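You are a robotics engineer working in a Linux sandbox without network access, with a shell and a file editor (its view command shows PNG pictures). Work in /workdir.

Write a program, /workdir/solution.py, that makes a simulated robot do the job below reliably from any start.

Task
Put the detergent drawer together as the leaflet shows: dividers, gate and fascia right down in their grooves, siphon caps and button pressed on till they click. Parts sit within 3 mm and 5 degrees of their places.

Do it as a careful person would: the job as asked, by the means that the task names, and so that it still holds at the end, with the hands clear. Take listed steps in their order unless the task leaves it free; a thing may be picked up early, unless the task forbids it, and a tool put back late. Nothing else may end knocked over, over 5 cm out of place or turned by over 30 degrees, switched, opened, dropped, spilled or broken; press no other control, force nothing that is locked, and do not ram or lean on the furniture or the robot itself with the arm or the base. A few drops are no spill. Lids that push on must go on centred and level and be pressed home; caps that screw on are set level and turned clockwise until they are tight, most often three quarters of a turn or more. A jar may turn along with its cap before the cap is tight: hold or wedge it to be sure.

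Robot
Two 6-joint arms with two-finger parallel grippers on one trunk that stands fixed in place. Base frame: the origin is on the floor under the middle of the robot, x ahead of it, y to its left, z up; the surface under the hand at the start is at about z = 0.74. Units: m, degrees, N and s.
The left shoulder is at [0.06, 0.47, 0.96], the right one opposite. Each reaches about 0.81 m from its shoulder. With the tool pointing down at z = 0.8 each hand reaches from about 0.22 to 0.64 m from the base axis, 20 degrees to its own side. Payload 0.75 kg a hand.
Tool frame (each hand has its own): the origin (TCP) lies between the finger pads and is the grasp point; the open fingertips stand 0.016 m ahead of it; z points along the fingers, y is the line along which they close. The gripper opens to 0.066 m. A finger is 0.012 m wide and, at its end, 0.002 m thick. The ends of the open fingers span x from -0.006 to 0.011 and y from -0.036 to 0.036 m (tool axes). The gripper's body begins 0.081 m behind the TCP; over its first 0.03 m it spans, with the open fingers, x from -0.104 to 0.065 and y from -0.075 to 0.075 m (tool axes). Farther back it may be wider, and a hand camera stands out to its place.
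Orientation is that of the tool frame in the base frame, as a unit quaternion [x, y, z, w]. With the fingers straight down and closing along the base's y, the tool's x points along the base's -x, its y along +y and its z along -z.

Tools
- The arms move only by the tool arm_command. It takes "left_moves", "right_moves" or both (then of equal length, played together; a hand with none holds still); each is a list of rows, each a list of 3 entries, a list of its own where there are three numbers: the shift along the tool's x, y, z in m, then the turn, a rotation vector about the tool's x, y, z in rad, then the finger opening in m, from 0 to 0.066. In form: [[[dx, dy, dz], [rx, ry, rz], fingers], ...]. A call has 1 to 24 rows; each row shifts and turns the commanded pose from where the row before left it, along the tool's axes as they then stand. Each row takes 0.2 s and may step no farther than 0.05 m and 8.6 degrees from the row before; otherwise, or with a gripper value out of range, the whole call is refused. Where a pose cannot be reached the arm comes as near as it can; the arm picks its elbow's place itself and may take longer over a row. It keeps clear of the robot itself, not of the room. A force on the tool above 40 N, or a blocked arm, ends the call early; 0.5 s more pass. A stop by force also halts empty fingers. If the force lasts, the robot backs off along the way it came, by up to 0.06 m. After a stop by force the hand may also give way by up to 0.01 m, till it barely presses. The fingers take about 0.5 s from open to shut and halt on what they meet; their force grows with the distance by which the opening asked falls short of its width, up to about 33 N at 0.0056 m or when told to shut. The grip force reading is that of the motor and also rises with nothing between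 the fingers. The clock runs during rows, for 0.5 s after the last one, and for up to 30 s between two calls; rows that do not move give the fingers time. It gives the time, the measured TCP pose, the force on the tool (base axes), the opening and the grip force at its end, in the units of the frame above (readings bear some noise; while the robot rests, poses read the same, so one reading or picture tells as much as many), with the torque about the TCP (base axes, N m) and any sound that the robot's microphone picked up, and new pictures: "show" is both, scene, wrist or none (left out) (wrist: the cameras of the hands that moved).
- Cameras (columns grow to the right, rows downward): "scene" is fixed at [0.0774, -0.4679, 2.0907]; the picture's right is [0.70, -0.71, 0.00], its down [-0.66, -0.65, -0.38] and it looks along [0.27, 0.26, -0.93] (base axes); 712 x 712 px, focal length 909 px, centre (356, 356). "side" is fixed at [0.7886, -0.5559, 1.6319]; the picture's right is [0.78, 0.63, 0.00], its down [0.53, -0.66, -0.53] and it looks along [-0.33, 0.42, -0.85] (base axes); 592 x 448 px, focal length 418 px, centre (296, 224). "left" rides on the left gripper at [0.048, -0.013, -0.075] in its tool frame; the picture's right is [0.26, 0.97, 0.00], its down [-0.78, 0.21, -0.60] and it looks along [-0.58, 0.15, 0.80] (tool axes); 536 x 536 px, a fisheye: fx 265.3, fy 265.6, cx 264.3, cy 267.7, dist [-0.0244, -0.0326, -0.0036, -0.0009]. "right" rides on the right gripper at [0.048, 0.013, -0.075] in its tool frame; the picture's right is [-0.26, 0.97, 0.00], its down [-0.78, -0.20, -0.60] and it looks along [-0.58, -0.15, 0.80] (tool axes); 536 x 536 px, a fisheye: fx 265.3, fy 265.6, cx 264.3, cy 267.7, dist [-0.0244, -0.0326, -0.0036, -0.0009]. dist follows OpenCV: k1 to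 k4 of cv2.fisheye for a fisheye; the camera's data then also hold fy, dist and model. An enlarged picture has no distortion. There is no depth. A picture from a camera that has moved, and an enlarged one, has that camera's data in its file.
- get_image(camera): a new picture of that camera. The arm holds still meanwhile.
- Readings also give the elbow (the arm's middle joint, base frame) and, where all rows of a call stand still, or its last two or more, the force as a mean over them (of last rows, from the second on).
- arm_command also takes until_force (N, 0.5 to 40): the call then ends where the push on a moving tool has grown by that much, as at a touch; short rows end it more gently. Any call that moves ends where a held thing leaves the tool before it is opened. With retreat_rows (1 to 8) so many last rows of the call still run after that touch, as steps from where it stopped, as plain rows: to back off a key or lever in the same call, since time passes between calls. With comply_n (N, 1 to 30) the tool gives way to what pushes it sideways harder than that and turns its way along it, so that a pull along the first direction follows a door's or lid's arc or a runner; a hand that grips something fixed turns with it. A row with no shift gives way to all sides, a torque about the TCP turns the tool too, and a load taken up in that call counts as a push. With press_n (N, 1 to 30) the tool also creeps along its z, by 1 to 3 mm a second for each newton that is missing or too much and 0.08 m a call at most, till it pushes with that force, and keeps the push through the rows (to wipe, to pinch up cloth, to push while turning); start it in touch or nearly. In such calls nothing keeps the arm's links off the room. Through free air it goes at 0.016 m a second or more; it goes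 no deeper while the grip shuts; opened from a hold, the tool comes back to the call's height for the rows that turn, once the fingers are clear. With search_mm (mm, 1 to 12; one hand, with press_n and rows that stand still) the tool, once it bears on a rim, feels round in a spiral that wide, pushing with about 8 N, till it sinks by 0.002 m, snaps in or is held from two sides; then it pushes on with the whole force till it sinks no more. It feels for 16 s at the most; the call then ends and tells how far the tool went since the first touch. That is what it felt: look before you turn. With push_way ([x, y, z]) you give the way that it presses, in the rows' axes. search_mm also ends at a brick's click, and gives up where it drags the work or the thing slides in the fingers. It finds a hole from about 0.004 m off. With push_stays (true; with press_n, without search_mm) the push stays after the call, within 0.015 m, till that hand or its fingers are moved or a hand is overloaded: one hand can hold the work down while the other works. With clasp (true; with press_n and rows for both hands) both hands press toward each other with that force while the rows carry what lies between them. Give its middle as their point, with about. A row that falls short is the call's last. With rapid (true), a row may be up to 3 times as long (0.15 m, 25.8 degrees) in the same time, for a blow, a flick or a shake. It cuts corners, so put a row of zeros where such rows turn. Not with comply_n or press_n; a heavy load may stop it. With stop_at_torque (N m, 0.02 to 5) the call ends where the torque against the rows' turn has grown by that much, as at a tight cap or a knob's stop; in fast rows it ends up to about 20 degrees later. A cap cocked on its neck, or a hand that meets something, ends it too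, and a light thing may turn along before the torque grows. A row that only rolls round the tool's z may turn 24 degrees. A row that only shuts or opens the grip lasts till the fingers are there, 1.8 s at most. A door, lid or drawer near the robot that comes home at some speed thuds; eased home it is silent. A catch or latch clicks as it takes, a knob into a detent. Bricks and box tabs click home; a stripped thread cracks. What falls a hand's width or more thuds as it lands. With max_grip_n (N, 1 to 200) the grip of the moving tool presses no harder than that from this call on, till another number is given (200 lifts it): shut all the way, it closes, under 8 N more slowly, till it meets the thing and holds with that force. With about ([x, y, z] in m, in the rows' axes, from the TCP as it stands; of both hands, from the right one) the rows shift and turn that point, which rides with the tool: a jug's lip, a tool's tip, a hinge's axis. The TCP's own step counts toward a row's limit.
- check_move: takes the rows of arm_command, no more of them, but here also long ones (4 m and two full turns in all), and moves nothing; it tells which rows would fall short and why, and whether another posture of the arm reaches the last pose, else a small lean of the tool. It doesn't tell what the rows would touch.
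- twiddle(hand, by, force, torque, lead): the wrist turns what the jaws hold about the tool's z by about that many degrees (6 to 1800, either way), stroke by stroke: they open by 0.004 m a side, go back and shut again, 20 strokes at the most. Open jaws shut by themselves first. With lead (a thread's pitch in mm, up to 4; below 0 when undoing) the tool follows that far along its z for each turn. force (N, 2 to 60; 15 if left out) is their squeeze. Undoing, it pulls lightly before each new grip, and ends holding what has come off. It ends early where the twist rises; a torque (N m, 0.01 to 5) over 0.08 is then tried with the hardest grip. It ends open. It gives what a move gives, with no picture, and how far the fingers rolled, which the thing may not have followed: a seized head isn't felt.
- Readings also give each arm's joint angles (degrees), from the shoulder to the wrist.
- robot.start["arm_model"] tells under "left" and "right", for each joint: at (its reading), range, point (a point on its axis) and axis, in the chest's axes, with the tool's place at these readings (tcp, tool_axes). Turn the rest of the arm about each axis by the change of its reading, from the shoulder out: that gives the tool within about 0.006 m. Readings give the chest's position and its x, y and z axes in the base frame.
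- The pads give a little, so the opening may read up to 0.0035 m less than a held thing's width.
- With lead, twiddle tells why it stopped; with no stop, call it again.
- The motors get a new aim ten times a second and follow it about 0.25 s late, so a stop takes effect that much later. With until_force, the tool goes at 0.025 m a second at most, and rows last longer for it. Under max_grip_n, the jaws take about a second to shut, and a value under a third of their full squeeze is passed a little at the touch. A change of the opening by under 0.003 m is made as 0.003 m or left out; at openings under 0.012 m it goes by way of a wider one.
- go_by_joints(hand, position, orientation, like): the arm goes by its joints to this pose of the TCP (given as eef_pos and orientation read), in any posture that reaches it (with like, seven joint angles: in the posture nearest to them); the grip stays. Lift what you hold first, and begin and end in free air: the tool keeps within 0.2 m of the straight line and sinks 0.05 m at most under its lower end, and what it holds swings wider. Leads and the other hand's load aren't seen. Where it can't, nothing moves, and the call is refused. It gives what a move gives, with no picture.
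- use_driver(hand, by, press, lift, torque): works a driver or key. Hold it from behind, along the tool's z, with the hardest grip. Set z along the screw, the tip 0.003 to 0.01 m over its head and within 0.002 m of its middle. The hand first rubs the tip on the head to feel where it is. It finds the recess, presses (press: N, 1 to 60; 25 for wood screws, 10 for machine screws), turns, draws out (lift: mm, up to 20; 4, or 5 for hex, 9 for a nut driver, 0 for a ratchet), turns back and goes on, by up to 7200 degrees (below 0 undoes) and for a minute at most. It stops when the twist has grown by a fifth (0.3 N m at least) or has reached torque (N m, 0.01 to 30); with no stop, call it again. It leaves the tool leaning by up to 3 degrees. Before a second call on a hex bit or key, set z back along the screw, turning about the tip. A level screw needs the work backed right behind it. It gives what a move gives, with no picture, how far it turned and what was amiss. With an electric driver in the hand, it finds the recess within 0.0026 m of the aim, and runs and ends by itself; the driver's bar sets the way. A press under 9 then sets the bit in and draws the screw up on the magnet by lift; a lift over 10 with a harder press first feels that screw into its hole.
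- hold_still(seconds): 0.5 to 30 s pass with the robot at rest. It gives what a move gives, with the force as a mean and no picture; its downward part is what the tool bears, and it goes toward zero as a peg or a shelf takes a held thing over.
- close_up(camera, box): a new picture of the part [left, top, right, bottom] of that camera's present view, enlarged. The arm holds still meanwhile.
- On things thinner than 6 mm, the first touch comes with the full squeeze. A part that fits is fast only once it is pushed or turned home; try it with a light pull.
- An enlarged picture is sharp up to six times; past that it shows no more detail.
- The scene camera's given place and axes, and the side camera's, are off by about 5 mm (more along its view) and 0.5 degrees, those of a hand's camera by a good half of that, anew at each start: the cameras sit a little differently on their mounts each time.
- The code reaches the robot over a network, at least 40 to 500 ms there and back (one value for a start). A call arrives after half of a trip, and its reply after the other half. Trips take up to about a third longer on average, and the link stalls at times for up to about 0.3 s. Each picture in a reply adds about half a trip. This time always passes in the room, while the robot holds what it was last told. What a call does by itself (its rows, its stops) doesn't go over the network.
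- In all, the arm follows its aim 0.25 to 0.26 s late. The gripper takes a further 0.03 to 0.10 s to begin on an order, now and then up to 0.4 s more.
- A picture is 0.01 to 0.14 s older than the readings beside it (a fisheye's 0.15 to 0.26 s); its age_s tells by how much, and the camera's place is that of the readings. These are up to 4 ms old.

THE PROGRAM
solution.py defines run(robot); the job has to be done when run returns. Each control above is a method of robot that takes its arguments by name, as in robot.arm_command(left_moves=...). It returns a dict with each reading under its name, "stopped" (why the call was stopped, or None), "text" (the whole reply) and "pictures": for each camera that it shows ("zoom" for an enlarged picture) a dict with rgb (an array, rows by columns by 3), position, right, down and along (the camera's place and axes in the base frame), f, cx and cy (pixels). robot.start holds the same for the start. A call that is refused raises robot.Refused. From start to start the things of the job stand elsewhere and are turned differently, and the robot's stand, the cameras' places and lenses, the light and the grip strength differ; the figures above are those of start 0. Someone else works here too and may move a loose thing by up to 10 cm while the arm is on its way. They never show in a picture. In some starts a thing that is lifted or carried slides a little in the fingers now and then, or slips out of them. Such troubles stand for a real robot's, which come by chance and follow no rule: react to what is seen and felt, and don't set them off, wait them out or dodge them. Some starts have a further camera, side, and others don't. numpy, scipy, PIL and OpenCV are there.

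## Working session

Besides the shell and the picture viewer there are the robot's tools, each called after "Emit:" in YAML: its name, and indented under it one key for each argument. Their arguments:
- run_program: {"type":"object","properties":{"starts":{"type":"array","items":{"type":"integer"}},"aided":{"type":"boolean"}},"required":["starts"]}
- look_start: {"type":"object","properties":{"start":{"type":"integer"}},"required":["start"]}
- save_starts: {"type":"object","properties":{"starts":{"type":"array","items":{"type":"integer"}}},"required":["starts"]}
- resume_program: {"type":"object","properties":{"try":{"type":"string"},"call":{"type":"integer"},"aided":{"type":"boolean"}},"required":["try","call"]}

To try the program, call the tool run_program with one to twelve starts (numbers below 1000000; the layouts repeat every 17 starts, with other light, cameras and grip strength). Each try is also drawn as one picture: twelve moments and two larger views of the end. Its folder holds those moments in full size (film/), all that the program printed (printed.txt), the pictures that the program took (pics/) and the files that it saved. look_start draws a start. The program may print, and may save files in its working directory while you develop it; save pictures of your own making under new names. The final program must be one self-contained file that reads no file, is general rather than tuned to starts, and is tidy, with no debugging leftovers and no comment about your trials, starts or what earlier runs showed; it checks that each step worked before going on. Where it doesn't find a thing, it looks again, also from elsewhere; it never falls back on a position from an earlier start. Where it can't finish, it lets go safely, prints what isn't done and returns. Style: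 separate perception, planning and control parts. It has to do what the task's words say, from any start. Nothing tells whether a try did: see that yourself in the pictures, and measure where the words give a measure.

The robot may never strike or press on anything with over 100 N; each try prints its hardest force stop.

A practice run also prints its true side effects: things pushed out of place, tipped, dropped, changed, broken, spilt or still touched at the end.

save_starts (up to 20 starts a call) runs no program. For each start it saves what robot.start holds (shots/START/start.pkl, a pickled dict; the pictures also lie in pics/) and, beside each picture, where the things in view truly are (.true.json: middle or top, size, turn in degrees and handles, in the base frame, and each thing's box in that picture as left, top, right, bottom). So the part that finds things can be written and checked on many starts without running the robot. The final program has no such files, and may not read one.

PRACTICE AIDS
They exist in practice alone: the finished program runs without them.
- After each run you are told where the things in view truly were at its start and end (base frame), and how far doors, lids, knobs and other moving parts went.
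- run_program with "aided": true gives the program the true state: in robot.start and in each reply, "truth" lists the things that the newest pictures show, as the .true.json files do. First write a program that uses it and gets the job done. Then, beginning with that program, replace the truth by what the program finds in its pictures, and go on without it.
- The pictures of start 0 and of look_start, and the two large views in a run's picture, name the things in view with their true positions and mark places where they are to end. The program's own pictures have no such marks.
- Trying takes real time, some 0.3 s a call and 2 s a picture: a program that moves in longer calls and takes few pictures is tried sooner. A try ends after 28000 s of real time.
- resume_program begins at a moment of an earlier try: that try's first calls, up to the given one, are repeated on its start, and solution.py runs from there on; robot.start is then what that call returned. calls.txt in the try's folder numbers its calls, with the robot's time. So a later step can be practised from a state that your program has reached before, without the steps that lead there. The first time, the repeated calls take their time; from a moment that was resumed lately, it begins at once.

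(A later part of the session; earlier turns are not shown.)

```bash
cd /workdir && cat src/60_arm.py src/70_job.py exp/e20.py
```

```text
# ======================================================================================
# Control: one arm
# ======================================================================================

class Arm:
    """Moves one tool to true poses, through its calibration and against its joints' friction."""

    def __init__(self, robot, side):
        self.robot, self.side = robot, side
        start, model = robot.start, robot.start["arm_model"][side]
        self.kinematics = Kinematics(model, np.array(start["chest position"]))
        reading = pose(start[side + "_eef_pos"], Rotation.from_matrix(np.transpose(model["tool_axes"])).as_matrix())
        self.q = self.kinematics.solve(reading)
        self.calibration = Calibration(self.kinematics, self.q)
        self.frame = Frame(reading)
        self.camera = HandCamera(robot, side, self.frame, reading)
        self.command, self.anchored, self.reply = reading, False, start
        self.opening = self.width = min(start[side + "_width"], WIDEST)
        self.holds, self.held_width, self.sounds, self.trim = None, 0.0, "", np.zeros(6)
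        inward = rot(Z, -92 if side == "left" else 92)
        self.rest = pose(self.kinematics.shoulder + inward @ (0.25, 0, 0.11), inward @ DOWN)

    def tool(self):
        return self.frame.T

    def force(self):
        return np.array(self.reply.get(self.side + "_mean force", self.reply[self.side + "_wrist_force"]))

    def take_reading(self, reading):
        self.q = self.kinematics.solve(reading)
        self.calibration.move_to(self.q)
        self.frame.T = self.calibration.true_pose(self.q)

    def reading_for(self, T):
        return self.kinematics.forward(self.calibration.joints_for(T))

    def _read(self, reply):
        self.reply, self.width = reply, reply[self.side + "_width"]
        self.sounds += " ".join(line for line in reply["text"].splitlines() if line.startswith("heard"))
        if "heard" in reply["text"]: note("SOUND", [l for l in reply["text"].splitlines() if "heard" in l])  #DEV
        R = Rotation.from_quat(reply[self.side + "_orientation"]).as_matrix()
        self.take_reading(pose(reply[self.side + "_eef_pos"], R))

    def _call(self, rows, **options):
        """Plays rows, and raises Trouble unless they ran to their end."""
        self._read(self.robot.arm_command(**{self.side + "_moves": rows}, **options))
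        if self.reply["stopped"] or "out of reach" in self.reply["text"]:
            note("STOPPED", self.side, self.reply["stopped"], self.force(), [l for l in self.reply["text"].splitlines() if "reach" in l])  #DEV
            self.command, self.anchored = self.kinematics.forward(self.q), False
            raise Trouble("the %s arm was stopped: %s" % (self.side, self.reply["stopped"] or "out of reach"))

    def has(self, width):
        """Whether the shut fingers hold something about that wide."""
        return max(0.0007, width - 0.0045) < self.width < width + 0.003

    def send(self, commands, **options):
        """Takes the commanded pose through these poses, one a row as far as their steps allow."""
        rows, ends = [], [self.command]
        for goal in commands:
            start = ends[-1]
            distance, angle = gap(start, goal)
            count = int(max(distance / 0.048, angle / 8.3)) + 1
            for k in range(count):
                end = between(start, goal, (k + 1) / count)
                step = np.round(difference(ends[-1], end), 4)
                rows.append([step[:3].tolist(), step[3:].tolist(), self.opening])
                ends.append(nudged(ends[-1], step))
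        for first in range(0, len(rows), 24):
            self.command = ends[min(first + 24, len(rows))]
            self._call(rows[first:first + 24], **options)

    def grip(self, opening):
        self.opening = float(np.clip(opening, 0, WIDEST))
        self.send([self.command] * 2)

    def softness(self, q):
        """For each joint: how far it sags from its command, and how far friction makes it trail."""
        T, points, _ = self.kinematics.links(q)
        lever = norm((0.6 * points[3] + 0.4 * T[:3, 3] - points[0])[:2])
        return (np.radians([0, 2.5 * lever - 0.2, 0.5, 0, 0.05, 0]),
                np.radians([0.12, 1.3 * lever + 0.08, 0.4, 0.15, 0.15, 0.05]))

    def anchor(self):
        """Gives the arm its present pose as an absolute command, from which rows can be counted."""
        T = self.kinematics.forward(self.q - self.softness(self.q)[0])
        self._read(self.robot.go_by_joints(hand=self.side, position=T[:3, 3].tolist(),
                                           orientation=Rotation.from_matrix(T[:3, :3]).as_quat().tolist(),
                                           like=self.reply[self.side + "_joint angles"]))
        self.command, self.anchored = T, True

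    def follow(self, path, ease=True):
        """Goes through joint postures, one a row, and then eases the strain on the joints."""
        path = np.array(path)
        ways = np.clip(np.diff(np.vstack([self.q, path]), axis=0) * len(path) / np.radians(0.06), -1, 1)
        strained = [(self.q, 0.7 * ways[0]), *zip(path, ways)]
        if ease:
            strained += [strained[-1]] * 2 + [(path[-1], 0)]
        commands = []
        for q, way in strained:
            sag, drag = self.softness(q)
            commands.append(self.kinematics.forward(q - sag + way * drag))
        self.send(commands)

    def line(self, goal, speed=0.06, ease=True):
        """Takes the tool along a straight line, at about this speed."""
        start = self.tool()
        distance, angle = gap(start, goal)
        count = int(max(distance, np.radians(angle) * 0.25) / (0.2 * speed)) + 1
        path = [self.calibration.joints_for(between(start, goal, (k + 1) / count)) for k in range(count)]
        self.follow(path, ease)

    def aim(self, goal, way, point, gain, back=0.012):
        """Backs off, comes onto the goal along a way, and trims the next try by the miss of a point of the tool."""
        target = turned(shifted(goal, self.trim[:3]), exp_rot(self.trim[3:]), apply(goal, point) + self.trim[:3])
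        distances = np.r_[back, np.linspace(back, 0, int(back / 0.003) + 1)]
        self.follow([self.calibration.joints_for(shifted(target, -d * way)) for d in distances], ease=False)
        miss = np.r_[apply(goal, point) - apply(self.tool(), point), log_rot(goal[:3, :3] @ self.tool()[:3, :3].T)]
        note("  aim", miss / MM_DEG, self.force())  #DEV
        self.trim = np.clip(self.trim + gain * miss, -6 * MM_DEG * (1, 1, 1, 0.3, 0.3, 0.3), 6 * MM_DEG * (1, 1, 1, 0.3, 0.3, 0.3))

    def advance(self, shift, speed=0.01, **options):
        """Goes on by a shift, leaving the strain in the joints as it is."""
        shift = self.reading_for(shifted(self.tool(), shift))[:3, 3] - self.reading_for(self.tool())[:3, 3]
        count = int(norm(shift) / (0.2 * speed)) + 1
        self.send([shifted(self.command, shift * (k + 1) / count) for k in range(count)], **options)

    def press(self, force, seconds):
        """Pushes straight down with this force."""
        way = self.reading_for(shifted(self.tool(), -0.01 * Z))[:3, 3] - self.reading_for(self.tool())[:3, 3]
        self.anchored = False
        self.send([self.command] * int(seconds / 0.2), press_n=force,
                  push_way=unit(way @ self.command[:3, :3]).tolist())
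# ======================================================================================
# Control: the job
# ======================================================================================

CLEARLY_SEEN = 0.28


class Job:
    def __init__(self, robot):
        self.robot, self.world = robot, World(robot)
        self.arms = [Arm(robot, "left"), Arm(robot, "right")]
        self.steps = leaflet_steps()

    # ---- getting about ----

    def go(self, arm, goal):
        """Takes one tool to a pose, with the other one out of the way."""
        for other in self.arms:
            if other is not arm and goal is not arm.rest:
                self.park(other)
        arm.trim = np.zeros(6)
        arm.follow(plan_way(arm, goal, Relief(self.world.obstacles())))

    def park(self, arm):
        if gap(arm.tool(), arm.rest)[0] > 0.04:
            self.go(arm, arm.rest)

    def find_mount(self, arm):
        views, widths = [], []
        for opening in (0.02, 0.045):
            arm.grip(opening)
            views.append(arm.camera.view(apply(arm.tool(), box((-0.02, 0.02), (-0.035, 0.035), (0, 0.02))), arm.width))
            widths.append(arm.width)
        arm.camera.find_mount(views, widths)

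    def see(self, arm, points, thing, **options):
        """Looks, and makes sure that a thing is there."""
        self.world.look(arm, points, **options)
        if thing.score < CLEARLY_SEEN and not options.get("sought"):
            self.world.look(arm, points, sought=thing, **options)
        if thing.score < CLEARLY_SEEN:
            raise Trouble("the %s is not where it was" % thing.name)

    # ---- taking and letting go ----

    def inspect(self, plan):
        """Has a close look at what is to be taken."""
        arm, thing = plan.arm, plan.thing
        arm.grip(WIDEST)
        self.go(arm, shifted(thing.pose() @ plan.grip, 0.07 * Z))
        self.see(arm, cube(apply(thing.pose(), plan.grip[:3, 3]), 0.1), thing, sought=thing)
        thing.square_up()

    def take(self, plan):
        """Shuts the fingers on a thing."""
        arm, thing, world = plan.arm, plan.thing, self.world
        note("take", thing.name, arm.side, round(plan.quality, 2), "lean", lean(thing.pose() @ plan.grip).round(), plan.grip[:3, 3] / MM, plan.width, plan.room)  #DEV

        def grip(height=0.0):
            return shifted(thing.pose() @ plan.grip, height * Z)

        def look(**options):
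            self.see(arm, cube(apply(grip(), FINGERTIP), 0.035), thing, **options)

        if gap(arm.tool(), grip(0.07))[1] > 5:
            self.go(arm, grip(0.07))
        arm.grip(plan.width + plan.room)
        arm.line(grip(0.028))
        look(sought=thing)
        clear = max(thing.corners()[:, 2].max() - apply(grip(), FINGERTIP)[2], 0.004) + 0.004
        arm.aim(grip(min(clear, 0.018)), -Z, FINGERTIP, 0.8)
        look()
        for tries in range(8):
            arm.aim(grip(), -Z, FINGERTIP, 0.6)
            miss = difference(arm.tool() @ pose(FINGERTIP), grip() @ pose(FINGERTIP))[:3]
            if np.abs(miss).max() < (1.1 + tries / 6) * MM:
                break
        arm.grip(0)
        note("gripped", miss / MM, arm.width)  #DEV
        if not arm.has(plan.width):
            arm.grip(plan.width + plan.room)
            raise Trouble("the fingers missed the %s" % thing.name)
        held = inverse(arm.tool()) @ thing.pose()
        held = turned(held, exp_rot(np.cross(held[:3, :3] @ plan.grip[:3, 1], Y)), PADS)
        thing.attach(arm.frame, shifted(held, -Y * apply(held, apply(plan.grip, PADS))[1]))
        thing.held, thing.may_seat, arm.holds, arm.held_width = True, plan.seats, thing, plan.width

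    def pick_up(self, plan):
        arm, thing = plan.arm, plan.thing
        self.take(plan)
        arm.line(shifted(arm.tool(), 0.04 * Z), 0.04)
        self.world.look(arm, thing.corners(), sought=thing)
        if not arm.has(plan.width):
            raise Trouble("the %s slipped from the fingers" % thing.name)

    def let_go(self, arm, parent=None):
        """Opens the fingers and lifts them off; what they held is then fixed to the parent frame."""
        thing = arm.holds
        T = thing.pose() if parent is None else inverse(parent.world()) @ thing.pose()
        thing.attach(parent, T)
        thing.held, arm.holds = False, None
        arm.grip(arm.held_width + ROOM_TO_LEAVE)
        arm.line(shifted(arm.tool(), 0.035 * Z))

    # ---- the three kinds of move ----

    def slide(self, plan):
        """Slides the drawer along the table."""
        arm, drawer = plan.arm, plan.thing
        note("slide to", plan.goal[:2, 3], heading(plan.goal[:3, 0]), len(plan.way))  #DEV
        self.take(plan)
        start = drawer.pose()
        tools = [shifted(T, 0.0015 * Z) @ inverse(drawer.frame.T) for T in [start] + plan.way[1:]]
        arm.follow([arm.calibration.joints_for(between(a, b, share)) for a, b in zip(tools, tools[1:]) for share in (1 / 3, 2 / 3, 1)])
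        self.let_go(arm)
        drawer.frame.T = flat_pose(*drawer.pose()[:2, 3], TABLE, heading(drawer.pose()[:3, 0]))
        arm.grip(WIDEST)
        self.see(arm, drawer.corners(), drawer, sought=drawer)
        note("slid to", drawer.pose()[:2, 3], heading(drawer.pose()[:3, 0]))  #DEV

    def set_down(self, plan):
        """Puts the held part on the table, to take it anew."""
        arm, thing, world = plan.arm, plan.thing, self.world
        note("set down at", plan.goal[:3, 3], plan.goal[2, :3])  #DEV

        def tool(height):
            return shifted(plan.goal, height * Z) @ inverse(thing.frame.T)

        self.go(arm, tool(0.03))
        world.look(arm, cube(thing.middle() - 0.03 * Z, 0.1), sought=thing)
        arm.aim(tool(0.006), -Z, FINGERTIP, 0.9)
        arm.aim(tool(-0.001), -Z, FINGERTIP, 0.0, back=0.009)
        self.let_go(arm)
        thing.frame.T = come_to_rest(thing.kind, turned(thing.pose(), level(thing.pose()), thing.middle()), world.boards)
        arm.grip(WIDEST)
        self.see(arm, cube(thing.middle(), 0.1), thing, sought=thing)
        thing.square_up()

    def insert(self, step, plan):
        """Starts the held part in its guide, slides it down as far as the fingers have room, and lets go."""
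        arm, thing, world, drawer = plan.arm, plan.thing, self.world, self.world.drawer
        goal = inverse(drawer.pose()) @ plan.goal
        mouth, feet = step.at_mouth(goal), step.feet(goal)

        def tool_for(T, back=0.0):
            return drawer.pose() @ shifted(T, -back * step.way) @ inverse(thing.frame.T)

        def feet_from(T):
            return apply(inverse(drawer.pose()) @ thing.pose(), feet) - apply(T, feet)

        def off_line():
            """How far the feet, going on as they are, would miss their marks, in shares of the play."""
            misses = feet_from(mouth)
            return np.abs((misses - misses[:, 2:] / step.way[2] * step.way)[:, :2] / step.play).max()

        def look(**options):
            guide = apply(drawer.pose() @ goal, thing.kind.corners)
            self.see(arm, np.vstack([thing.corners(), guide, cube(guide.mean(0), 0.04)]), drawer, **options)
            note("rel", (feet_from(goal) - step.entry * Z).ravel() / MM, round(off_line(), 1))  #DEV

        self.go(arm, tool_for(mouth, 0.035))
        look(sought=drawer)
        checkpoint(self, "hover", plan=plan)  #DEV
        for _ in range(5):
            way, pivot = drawer.pose()[:3, :3] @ step.way, apply(thing.frame.T, feet.mean(0))
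            arm.aim(tool_for(mouth, 0.009), way, pivot, 0.9)
            look()
            for tries in range(14):
                arm.aim(tool_for(mouth, 0.003 / -way[2]), way, pivot, 0.45)
                if off_line() < 1 + tries / 14:
                    look()
                    if off_line() < 1.15 + tries / 14:
                        break
            arm.advance(way * (feet_from(mouth)[0, 2] + step.depth) / -way[2])
            look(sought=drawer)
            if step.entry - 0.0015 < feet_from(goal)[:, 2].max() < step.entry + 0.001:
                arm.advance(-0.003 * Z)
                look()
            if feet_from(goal)[:, 2].max() < step.entry - 0.0015 and np.abs(feet_from(goal)[:, :2]).max() < 0.0035:
                break
            arm.line(shifted(arm.tool(), 0.02 * Z), 0.03)
            arm.line(tool_for(mouth, 0.035))
            look(sought=drawer)
        else:
            raise Trouble("the %s does not enter its guide" % step.name)
        around = Relief(world.obstacles())
        rise = max(around.rise(tool_for(goal)[None], plan.width + room, 2)[0] for room in (0, ROOM_TO_LEAVE))
        arm.line(tool_for(shifted(goal, Z * np.clip(rise, step.rests_at + 0.0005, step.release))), 0.02)
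        look(sought=drawer)
        note("down", rise, arm.force())  #DEV
        self.let_go(arm, drawer.frame)
        thing.frame.T, thing.seated, step.thing, step.goal = goal, True, thing, goal
        checkpoint(self, "released", plan=plan)  #DEV

    # ---- making sure ----

    def off_seat(self, arm, step):
        """Looks at a part in the drawer; tells how far it is from its seat: sideways and at its highest corner."""
        thing, world = step.thing, self.world
        thing.frame.T = step.goal
        self.see(arm, cube(thing.middle(), 0.06), world.drawer, sought=world.drawer, checked=thing)
        moves = apply(thing.frame.T, thing.kind.corners) - apply(step.goal, thing.kind.corners)
        note("off seat", thing.name, round(thing.score, 2), moves.mean(0) / MM, moves[:, 2].max() / MM)  #DEV
        return norm(moves.mean(0)[:2]), moves[:, 2].max()

    def press(self, step):
        """Pushes a part down onto its seat with the shut fingertips."""
        world, thing = self.world, step.thing

        def top():
            return apply(thing.pose(), thing.kind.top)

        def over(height):
            return shifted(tool, top() + height * Z - apply(tool, FINGERTIP))

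        arm, tool = plan_press(self.arms, top(), Relief(world.obstacles()), None if step.clicks else thing.pose()[:3, 1])
        if not arm:
            raise Trouble("the %s is out of reach" % thing.name)
        self.go(arm, over(0.035))
        arm.grip(0)
        self.off_seat(arm, step)
        arm.aim(over(0.012), -Z, FINGERTIP, 0.8)
        self.see(arm, cube(top(), 0.05), world.drawer)
        for tries in range(6):
            arm.aim(over(0.004), -Z, FINGERTIP, 0.6)
            if norm((apply(arm.tool(), FINGERTIP) - top())[:2]) < (1.3 + tries / 3) * MM:
                break
        arm.sounds = ""
        before = apply(arm.tool(), FINGERTIP)  #DEV
        for force in (9, 16, 23, 30) if step.clicks else (6,):
            arm.press(force, 2)
            note("pressed", force, lean(tool).round(), (apply(arm.tool(), FINGERTIP) - before) / MM, arm.force())  #DEV
            step.clicked |= "snap" in arm.sounds or "click" in arm.sounds
            if step.clicked:
                break
        arm.advance(0.05 * Z, 0.05)
        arm.anchor()
        arm.line(over(0.035))
        return arm

    def secure(self, arm, step):
        """Checks the part that was put in, and presses it home if it needs that."""
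        for _ in range(3):
            aside, above = self.off_seat(arm, step)
            if step.clicked or not step.clicks and step.thing.score > 0.2 and aside < 0.002 and above < 0.002:
                step.thing.frame.T, step.done = step.goal, True
                return
            arm = self.press(step)
        raise Trouble("the %s is not right down" % step.name)

    # ---- the whole ----

    def do(self, step):
        world, done = self.world, []
        while len(done) < 8:
            what, plan = plan_next(world, self.arms, self.steps, step, done)
            done.append(what)
            if what == "slide":
                self.inspect(plan)
                self.slide(plan)
                continue
            limit = step.release if what == "seat" else 0.002
            for stage in (self.inspect, self.pick_up) if not plan.arm.holds else ():
                stage(plan)
                goal = world.drawer.pose() @ step.seat if what == "seat" else plan.goal
                others = [body for body in world.obstacles() if body is not plan.thing]
                choices = choices_for([plan.arm], [plan.thing], world.obstacles())
                plan = plan_move(choices, goal, Relief(others), limit, what == "seat")
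                if not plan:
                    break
            if plan and what == "set down":
                self.set_down(plan)
            elif plan:
                self.insert(step, plan)
                self.secure(plan.arm, step)
                checkpoint(self, "done " + step.name)  #DEV
                return
        raise Trouble("the %s does not get to its place" % step.name)

    def prepare(self):
        for arm in self.arms:
            arm.anchor()
            self.find_mount(arm)
            self.park(arm)
        self.world.survey([step.name for step in self.steps])
def run(robot):
    robot=Log(robot);J=Job(robot);W=J.world
    J.prepare()
    checkpoint(J,'surveyed')
    # underside of the cover
    a=J.arms[1];c=W.named('cover')[0]
    what,plan=plan_next(W,J.arms,J.steps,J.steps[6],['slide','set down'])
    J.inspect(plan);J.pick_up(plan)
    a.line(shifted(a.tool(),0.15*Z))
    eye=W.camera.frame.world()[:3,3];p=np.array([0.42,-0.15,1.2])
    for k,tilt in enumerate((0,50,85)):
        z=unit(eye-p);y=unit(np.cross(z,X));R=np.c_[np.cross(y,z),y,z]
        Rc=np.c_[R[:,0],-R[:,1],-R[:,2]];Rc=rot(Rc[:,0] if k else Z,-tilt)@Rc
        for flip in (0,180):
            T=pose(p,Rc@rot(Z,flip))@inverse(c.frame.T)
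            try:
                a._read(robot.go_by_joints(hand='right',position=T[:3,3].tolist(),orientation=Rotation.from_matrix(T[:3,:3]).as_quat().tolist()));break
            except robot.Refused as e: print(e)
        v=View(robot.start['pictures']['scene'],W.camera.frame);u=v.project(c.middle())
        robot.close_up(camera='scene',box=[int(x) for x in np.r_[u-100,u+100]])
```

```bash
cd /workdir && cat src/50_planning.py src/55_stations.py
```

```text
# ======================================================================================
# Planning
# ======================================================================================

class Relief:
    """How high things stand over each spot of the table."""

    LOW, SHAPE = np.array([-0.1, -0.9]), (1100, 1700)

    def __init__(self, bodies):
        self.height = np.full(self.SHAPE, TABLE, np.float32)
        for body in bodies:
            for solid in body.solids:
                self._add(solid, body.frame.world())
        self._grown = {}

    def _add(self, solid, T):
        corners = (apply(T, solid.corners)[:, :2] - self.LOW) / MM
        low = np.clip(np.floor(corners.min(0)), 0, self.SHAPE).astype(int)
        high = np.clip(np.ceil(corners.max(0)) + 1, 0, self.SHAPE).astype(int)
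        spots = np.moveaxis(np.mgrid[low[0]:high[0], low[1]:high[1]], 0, -1) * MM + self.LOW
        normals = solid.normals @ T[:3, :3].T
        room = solid.offsets + normals @ T[:3, 3] - spots @ normals[:, :2].T
        slope = np.where(np.abs(normals[:, 2]) < 1e-6, 1e-6, normals[:, 2])
        top, bottom = (room / slope)[..., slope > 0].min(-1), (room / slope)[..., slope < 0].max(-1)
        patch = self.height[low[0]:high[0], low[1]:high[1]]
        patch[:] = np.where(top >= bottom, np.maximum(patch, top), patch)

    def under(self, points, margin):
        """The greatest height within so many millimetres of each point."""
        if margin not in self._grown:
            disc = cv2.getStructuringElement(cv2.MORPH_ELLIPSE, (2 * margin + 1,) * 2)
            self._grown[margin] = cv2.dilate(self.height, disc)
        cells = np.clip(np.rint((points[..., :2] - self.LOW) / MM).astype(int), 0, np.array(self.SHAPE) - 1)
        return self._grown[margin][cells[..., 0], cells[..., 1]]

    def overlap(self, poses, points, margin):
        """For each pose, how far these points of it must rise to be clear."""
        placed = points @ np.swapaxes(poses[:, :3, :3], 1, 2) + poses[:, None, :3, 3]
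        return (self.under(placed, margin) - placed[..., 2]).max(1)

    def rise(self, tools, openings, margin):
        """For each tool pose, how far the gripper must rise to be clear, by a margin in millimetres."""
        gaps = np.broadcast_to(openings, len(tools))[:, None, None] / 2 * FINGER_SIDES[:, None] * Y
        return np.maximum(self.overlap(tools, FINGER_POINTS + gaps, margin),
                          self.overlap(tools, HAND_POINTS, 6 + margin) + (2 + margin) * MM)


MARGINS = (1, 2, 4)
LEAST_SLACK = 8.0
ROOM_TO_LEAVE = 0.010


def lean(tools):
    return np.degrees(np.arccos(np.clip(-tools[..., 2, 2], -1, 1)))


def trunk_clearance(arm, readings):
    """How far the hand stays from the bar in front of the trunk and from its arm's own foot."""
    x, y, z = np.moveaxis(readings[:, :3, :3] @ HAND_CORNERS.T + readings[:, :3, 3:], 1, 0)
    radius = np.hypot(x - arm.kinematics.shoulder[0], y - arm.kinematics.shoulder[1])
    return np.minimum(np.maximum(x - 0.18, z - 0.845), np.maximum(radius - 0.11, z - 0.95)).min(1)


def reach_quality(arm, tools):
    """From 0 for poses that the arm takes with ease, down to -inf for those out of its reach."""
    readings = tools.reshape(-1, 4, 4) @ inverse(nudged(np.eye(4), arm.calibration.error(arm.q)))
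    quality = np.full(len(readings), -np.inf)
    slack = arm.kinematics.slack(arm.kinematics.solve(readings))
    rows = np.flatnonzero(slack > LEAST_SLACK)
    readings = readings[rows]
    clearance = trunk_clearance(arm, readings)
    readings[:, 2, 3] += 0.05
    slack = np.minimum(slack[rows], arm.kinematics.slack(arm.kinematics.solve(readings)))
    strain = 3 * (1 - ramp(slack, LEAST_SLACK, 22)) ** 2 + 3 * (1 - ramp(clearance, 0, 0.03)) ** 2
    quality[rows] = np.where((slack > LEAST_SLACK) & (clearance > 0), -strain, -np.inf)
    return quality.reshape(tools.shape[:-2]) - (lean(tools) / 50) ** 2


def level_enough(tools):
    return (lean(tools) < 62) & (np.abs(tools[..., 2, 1]) < 0.35)


def taking_quality(tools, grips, around, with_it):
    """How freely the gripper gets to these grips; around is the relief without the thing."""
    quality = np.full(len(tools), -np.inf)
    rows = np.flatnonzero(level_enough(tools))
    for margin in MARGINS:
        if len(rows):
            wide = grips.widths[rows] + grips.rooms[rows]
            rise = np.maximum(with_it.rise(tools[rows], wide, margin), around.rise(tools[rows], grips.widths[rows], margin))
            rows = rows[rise < 0.0007]
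            quality[rows] = -2.0 / margin
    return quality - grips.penalties - 4 * np.abs(tools[:, 2, 1])


def leaving_quality(tools, widths, around, limit):
    """How freely the gripper can let go at these poses or at most limit above them, and how far above."""
    quality, height = np.full(len(tools), -np.inf), np.zeros(len(tools))
    rows = np.flatnonzero(level_enough(tools))
    for margin in MARGINS:
        if len(rows):
            rise = np.max([around.rise(tools[rows], widths[rows] + room, margin) for room in (0, ROOM_TO_LEAVE)], 0)
            rows, rise = rows[rise < limit], np.maximum(rise[rise < limit], 0)
            value = -2.0 / margin - 1.5 * rise / limit
            better = value > quality[rows]
            quality[rows[better]], height[rows[better]] = value[better], rise[better]
    return quality, height


def sight_quality(arm, name, grips):
    """How well the hand's camera sees the foot of a thing held so."""
    kind = KINDS[name]
    foot = kind.corners[kind.corners[:, 2] < kind.corners[:, 2].min() + 0.007]
    points = (foot - grips.poses[:, None, :3, 3]) @ grips.poses[:, :3, :3]
    eye, axis = arm.camera.nominal[:3, 3], arm.camera.nominal[:3, 2]
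    rays = unit(points - eye)
    ahead = np.cross(rays, FINGERTIP + 0.005 * X - eye)[..., 1] < 0
    angle = np.where(ahead, np.degrees(np.arccos(rays @ axis)), 90).min(1)
    return np.where(grips.seats, -4 * ramp(angle, 35, 60), -np.inf)


class Choice:
    """The grips with which an arm can take a thing, or the one with which it holds it."""

    def __init__(self, arm, thing, grips, quality):
        self.arm, self.thing, self.grips, self.quality = arm, thing, grips, quality

    def tools(self, goal):
        """The tool's poses for each of the thing's turns at the goal (rows) and each grip."""
        return (goal @ self.thing.kind.twins)[:, None] @ self.grips.poses

    def leaving(self, goal, relief, limit):
        tools = self.tools(goal)
        widths = np.tile(self.grips.widths, len(tools))
        return [a.reshape(tools.shape[:2]) for a in leaving_quality(tools.reshape(-1, 4, 4), widths, relief, limit)]


def choices_for(arms, things, bodies):
    """All ways to come by one of these things; one that is in a hand already leaves no other."""
    for arm in arms:
        if arm.holds in things:
            grip = gather([(inverse(arm.holds.frame.T), arm.width + 0.001, 0.0, 0.0, arm.holds.may_seat)])
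            return [Choice(arm, arm.holds, grip, np.zeros(1))]
    found, with_it = [], Relief(bodies)
    for thing in things:
        grips = GRIPS[thing.name]
        tools = thing.pose() @ grips.poses
        free = taking_quality(tools, grips, Relief([body for body in bodies if body is not thing]), with_it)
        for arm in arms:
            quality = (free + reach_quality(arm, tools)).reshape(thing.kind.turns, -1)
            usable = np.flatnonzero(quality.max(0) > -np.inf)
            rows = quality.argmax(0)[usable] * quality.shape[1] + usable
            if len(rows) and not arm.holds:
                found.append(Choice(arm, thing, grips[rows], quality.ravel()[rows]))
    return found


class Plan:
    """Which arm takes a thing with which grip, and where the thing is to go."""

    def __init__(self, quality, choice, index, goal):
        self.quality, self.arm, self.thing, self.goal = quality, choice.arm, choice.thing, goal
        self.grip, self.width, self.room, _, self.seats = choice.grips[index].columns


def plan_move(choices, goal, relief, limit, by_sight=True):
    """The best way to bring one of the things to a pose, or to let it go at most limit above; or None."""
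    best = None
    for choice in choices:
        quality = choice.quality + choice.leaving(goal, relief, limit)[0] + reach_quality(choice.arm, choice.tools(goal))
        if by_sight:
            quality += sight_quality(choice.arm, choice.thing.name, choice.grips)
        twin, index = np.unravel_index(quality.argmax(), quality.shape)
        if quality.max() > (best.quality if best else -np.inf):
            best = Plan(quality.max(), choice, index, goal @ choice.thing.kind.twins[twin])
    return best


def pressing_tools(arm, tops, yaws):
    """Poses that put the shut fingertips on these points, leaning away from the shoulder, and their quality."""
    outward = unit((tops - arm.kinematics.shoulder) * (1, 1, 0))
    tilts = np.radians([0, 6, 12, 18, 25, 35])
    leans = Rotation.from_rotvec((np.cross(outward, Z)[:, None] * tilts[:, None]).reshape(-1, 3)).as_matrix()
    turns = (leans[:, None] @ np.array([rot(Z, yaw) @ DOWN for yaw in yaws])).reshape(len(tops), -1, 3, 3)
    tools = np.tile(np.eye(4), turns.shape[:2] + (1, 1))
    tools[..., :3, :3], tools[..., :3, 3] = turns, tops[:, None] - turns @ FINGERTIP
    return tools, reach_quality(arm, tools) - (lean(tools) / 12) ** 2


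def plan_press(arms, top, relief, across=None):
    """The arm and the tool's pose that best press on a point; on an edge the fingertips lie across it."""
    best = (-np.inf, None, None)
    for arm in arms:
        tools, quality = (a[0] for a in pressing_tools(arm, top[None] + 0.003 * Z, ALL_ROUND))
        quality -= 300 * np.maximum(relief.rise(tools, 0, 3), 0) + np.abs(tools[:, 2, 1])
        quality -= 0.1 * np.abs(arm.kinematics.solve(tools) - arm.q).sum(1)
        if across is not None:
            quality += 2 * np.abs(tools[:, :3, 0] @ across)
        if quality.max() > best[0]:
            best = quality.max(), arm, tools[quality.argmax()]
    return best[1:]


def plan_way(arm, goal, relief):
    """Joint postures that take the tool, and what it holds, up, across and down to a pose."""
    def postures(a, b):
        count = int(np.abs((b - a) / np.radians([6, 5, 6, 7, 7, 7.5])).max()) + 1
        return [a + (b - a) * (k + 1) / count for k in range(count)]

    def upright(a, b):
        count = int(abs(b[2, 3] - a[2, 3]) / 0.02) + 1
        return [arm.calibration.joints_for(between(a, b, (k + 1) / count)) for k in range(count)]

    start = arm.tool()
    lowest = min(start[2, 3], goal[2, 3])
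    for height in np.arange(lowest, max(TABLE + 0.3, lowest + 0.01), 0.02):
        first, last = (shifted(T, Z * max(height - T[2, 3], 0)) for T in (start, goal))
        across = postures(arm.calibration.joints_for(first), arm.calibration.joints_for(last))
        tools = np.array([first] + [arm.calibration.true_pose(q) for q in across])
        tools = np.array([between(a, b, share) for a, b in zip(tools, tools[1:]) for share in (0, 0.5)] + [last])
        rise = relief.rise(tools, arm.opening, 14)
        if arm.holds:
            rise = np.maximum(rise, relief.overlap(tools @ arm.holds.frame.T, arm.holds.kind.skin, 14))
        if rise.max() < -0.025:
            break
    return (upright(start, first) if height > start[2, 3] else []) + across + (
        upright(last, goal) if height > goal[2, 3] else [])
MODEL_PLACE = flat_pose(0.4, 0, TABLE, 0)
POOR = -7.5


def flat_poses(xs, ys, yaws):
    """A grid of poses on the table."""
    poses = np.tile(np.array([flat_pose(0, 0, TABLE, yaw) for yaw in yaws]), (len(xs), len(ys), 1, 1, 1))
    poses[..., 0, 3], poses[..., 1, 3] = xs[:, None, None], ys[:, None]
    return poses


def footprint(corners):
    """Points, a centimetre apart, over the rectangle that these corners cover."""
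    low, high = corners.min(0), corners.max(0)
    xs, ys = (np.linspace(a, b, int((b - a) / 0.01) + 2) for a, b in zip(low[:2], high[:2]))
    return np.array(box(xs, ys, (0,)))


def placed(poses, points):
    return np.swapaxes(poses[..., :3, :3] @ points.T + poses[..., :3, 3:], -1, -2)


def as_far_as(steps, step):
    """The relief of the drawer, at a model place, with all that the leaflet puts in before this step."""
    parts = [Thing(s.name, MODEL_PLACE @ s.seat) for s in steps[:steps.index(step)]]
    return Relief([Thing("drawer", MODEL_PLACE)] + parts)


def step_quality(step, choices, relief, arms, stations):
    """How well a step can be done with the drawer at each of these stations."""
    best = np.full(len(stations), -np.inf)
    for choice in choices:
        quality = choice.quality + choice.leaving(MODEL_PLACE @ step.seat, relief, step.release)[0]
        quality = (quality + sight_quality(choice.arm, step.name, choice.grips)).ravel()
        rows = np.argsort(-quality)[:80]
        rows = rows[quality[rows] > -np.inf]
        if len(rows):
            tools = stations[:, None] @ choice.tools(step.seat).reshape(-1, 4, 4)[rows]
            best = np.maximum(best, (quality[rows] + reach_quality(choice.arm, tools)).max(1))
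    if step.clicks:
        tops = placed(stations, apply(step.seat, KINDS[step.name].top[None]))[:, 0]
        best += np.max([pressing_tools(arm, tops, (0, 180))[1].max(1) for arm in arms], 0)
    return best


class Stations:
    """Places to which the drawer can be slid, on a grid through the place where it stands."""

    CELL, TURN = 0.015, 10

    def __init__(self, world):
        drawer = world.drawer
        (x, y), yaw = drawer.pose()[:2, 3], heading(drawer.pose()[:3, 0])
        steps = [np.arange(min(round((low - at) / self.CELL), -1), max(round((high - at) / self.CELL), 1) + 1)
                 for at, low, high in ((x, 0.29, 0.56), (y, -0.22, 0.16))]
        steps.append(np.arange(-180, 180, self.TURN) // self.TURN)
        self.here = tuple(-axis[0] for axis in steps)
        self.axes = x + steps[0] * self.CELL, y + steps[1] * self.CELL, yaw + steps[2] * self.TURN
        self.poses = flat_poses(*self.axes)
        self.world = world
        self.relief = Relief([body for body in world.obstacles() if body not in world.with_parts(drawer)])
        outline = footprint(drawer.kind.corners)
        self.outline = outline[(np.abs(outline) > np.abs(outline).max(0) - 0.002)[:, :2].any(1)]
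        self.crowding = self._crowding(self.poses, self.outline)

    def _crowding(self, poses, outline):
        """From 0 with room all round, over 1 close to something, to 100 in its way or off the table."""
        points = placed(poses, outline)
        low, near, wide = (self.relief.under(points, margin).max(-1) - TABLE for margin in (2, 9, 25))
        inside = (points[..., 0] - self.world.edge[0] - self.world.edge[1] * points[..., 1]).min(-1)
        return 100.0 * ((low > 0.002) | (inside < 0.005)) + (near > 0.002) + 2 * (wide > 0.03) + (inside < 0.03)

    def qualities(self, step, choices, relief, arms):
        """How well a step can be done at every third station."""
        chosen = (self.crowding < 100) & (np.indices(self.crowding.shape).sum(0) % 3 == sum(self.here) % 3)
        chosen[self.here] = True
        quality = np.full(chosen.shape, -np.inf)
        quality[chosen] = step_quality(step, choices, relief, arms, self.poses[chosen])
        if step.name == "fascia":
            crowding = self._crowding(self.poses[chosen], footprint(apply(step.seat, KINDS[step.name].corners)))
            quality[chosen] -= np.where(crowding < 100, crowding, np.inf)
        return quality

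    def _tolls(self, choices):
        """For the best grips on the drawer: what it costs to be at each station with it."""
        ranked = sorted(((quality, choice, k) for choice in choices for k, quality in enumerate(choice.quality)),
                        key=lambda grip: -grip[0])[:60]
        near = ndimage.binary_dilation(self.crowding < 100) | (np.abs(
            np.moveaxis(np.indices(self.crowding.shape), 0, -1) - self.here).max(-1) < 3)
        tolls = np.full((len(ranked),) + near.shape, np.inf, np.float32)
        for toll, (_, choice, k) in zip(tolls, ranked):
            toll[near] = 1 + 2 * self.crowding[near] - reach_quality(choice.arm, self.poses[near] @ choice.grips.poses[k])
        return ranked, tolls / 100

    def plan_slide(self, choices, qualities):
        """A grip on the drawer, and its way to where the first of the steps can be done and all suit best; or None."""
        if not choices:
            return None
        overall = 0.3 * self.crowding
        for rank, quality in enumerate(q for q in qualities if q.max() > -np.inf):
            overall = overall + (0.85 ** (rank - 1) if rank else 2) * np.clip(quality.max() - quality, 0.7, 5 if rank else 10)
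        possible = qualities[0] > -np.inf
        ranked, tolls = self._tolls(choices)
        costs = np.full(tolls.shape, np.inf, np.float32)
        costs[(slice(None),) + self.here] = [-0.5 * quality for quality, _, _ in ranked]
        for _ in range(40):
            neighbours = ndimage.minimum_filter(costs, footprint=ndimage.generate_binary_structure(3, 1)[None], mode="nearest")
            costs = np.minimum(costs, neighbours + tolls)
        cells = np.moveaxis(np.indices(possible.shape), 0, -1)
        ideal = cells.reshape(-1, 3)[np.argmin(np.where(possible, overall, np.inf))]
        total = costs + np.where(possible, overall, 1000 + self.crowding + np.abs(cells - ideal).sum(-1))
        grip, *cell = np.unravel_index(total.argmin(), total.shape)
        way = [tuple(cell)]
        while way[-1] != self.here:
            around = [tuple(np.clip(np.add(way[-1], move), 0, np.array(possible.shape) - 1)) for move in box(*[(-1, 0, 1)] * 3)]
            way.append(min(around, key=lambda cell: costs[grip][cell]))
        if len(way) == 1:
            return None
        marks = np.array([[axis[k] for axis, k in zip(self.axes, cell)] for cell in way[::-1]])
        marks[1:-1] = (marks[:-2] + 2 * marks[1:-1] + marks[2:]) / 4
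        plan = Plan(-total.min(), ranked[grip][1], ranked[grip][2], self.poses[tuple(cell)])
        plan.way = [flat_pose(x, y, TABLE, yaw) for x, y, yaw in marks]
        return plan


def plan_setting_down(arms, step, choices, step_relief, world):
    """A way to put a part down so that it can be taken to its seat from there; or None."""
    kind, grips = KINDS[step.name], GRIPS[step.name]
    thing = max(choices, key=lambda choice: choice.quality.max()).thing
    choices = [choice for choice in choices if choice.thing is thing]
    others = [body for body in world.obstacles() if body is not thing]
    relief = Relief(others)
    onward = leaving_quality(MODEL_PLACE @ step.seat @ grips.poses, grips.widths, step_relief, step.release)[0]
    onward = np.tile(onward.reshape(kind.turns, -1).max(0), kind.turns)
    spots = flat_poses(np.arange(0.27, 0.6, 0.025), np.arange(-0.5, 0.5, 0.025), np.arange(0, 360, 22.5)).reshape(-1, 4, 4)
    offers = []
    for rest in kind.steady:
        T = kind.resting(rest, 0, 0, 0)
        points = placed(spots, footprint(apply(T, kind.corners)))
        floor = ground(world.boards, spots[:, :3, 3])
        flat = (relief.under(points, 10).max(1) < floor + 0.002) & (relief.under(points, 1).min(1) > floor - 0.002)
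        flat &= points[..., 0].min(1) > world.edge[0] + 0.04
        goals = spots[flat] @ T
        goals[:, 2, 3] += floor[flat] - TABLE
        quality = -sum(ramp(relief.under(points[flat], margin).max(1) - floor[flat], 0.003, 0.04) for margin in (20, 35))
        quality -= 2 * ramp(np.abs(goals[:, 1, 3]), 0.3, 0.5)
        rows = np.argsort(-quality + 0.3 * np.random.default_rng(0).random(len(quality)))[:1200]
        goals, quality = goals[rows], quality[rows]
        again = taking_quality(MODEL_PLACE @ T @ grips.poses, grips, Relief([]), Relief([Thing(step.name, MODEL_PLACE @ T)]))
        again += onward + sight_quality(arms[0], step.name, grips)
        rows = np.argsort(-again)[:60]
        quality += np.max([(again[rows] + reach_quality(arm, goals[:, None] @ grips.poses[rows])).max(1) for arm in arms], 0)
        there = np.full(len(goals), -np.inf)
        for choice in choices:
            first = (choice.quality + choice.leaving(MODEL_PLACE @ T, Relief([]), 0.002)[0]).ravel()
            rows = np.argsort(-first)[:60]
            tools = goals[:, None] @ choice.tools(np.eye(4)).reshape(-1, 4, 4)[rows]
            there = np.maximum(there, (first[rows] + reach_quality(choice.arm, tools)).max(1))
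        offers += [offer for offer in zip(quality + there, goals) if offer[0] > -np.inf]
    for _, goal in sorted(offers, key=lambda offer: -offer[0])[:40]:
        plan = plan_move(choices, goal, relief, 0.002, by_sight=False)
        if plan:
            there = Thing(step.name, plan.goal)
            if any(np.isfinite(choice.leaving(MODEL_PLACE @ step.seat, step_relief, step.release)[0][:, choice.grips.seats]).any()
                   for choice in choices_for(arms, [there], others + [there])):
                return plan
    return None


def plan_next(world, arms, steps, step, done_before):
    """What to do next for a step: "seat" its part, "slide" the drawer or "set down" the part; and the plan."""
    def want(step):
        loose = [thing for thing in world.named(step.name) if not thing.seated]
        return step, choices_for(arms, loose, world.obstacles()), as_far_as(steps, step), arms

    _, choices, step_relief, _ = wanted = want(step)
    plan = plan_move(choices, world.drawer.pose() @ step.seat, Relief(world.obstacles()), step.release)
    stations = Stations(world)
    quality = stations.qualities(*wanted)
    if not plan:
        quality[stations.here] = -np.inf
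    note("next", step.name, plan and round(plan.quality, 1), quality[stations.here].round(1), "best", quality.max().round(1))  #DEV
    if quality.max() < POOR and choices and "set down" not in done_before:
        detour = plan_setting_down(arms, step, choices, step_relief, world)
        if detour and detour.quality > quality.max() + 1.5:
            return "set down", detour
    if quality[stations.here] < quality.max() - 2.5 and not (plan and "slide" in done_before):
        qualities = [quality] + [stations.qualities(*want(later)) for later in steps[steps.index(step) + 1:]]
        slide = stations.plan_slide(choices_for(arms, [world.drawer], world.obstacles()), qualities)
        if slide:
            return "slide", slide
    if plan:
        return "seat", plan
    detour = plan_setting_down(arms, step, choices, step_relief, world) if choices else None
    if not detour:
        raise Trouble("there is no way to get the %s to its place" % step.name)
    return "set down", detour
```

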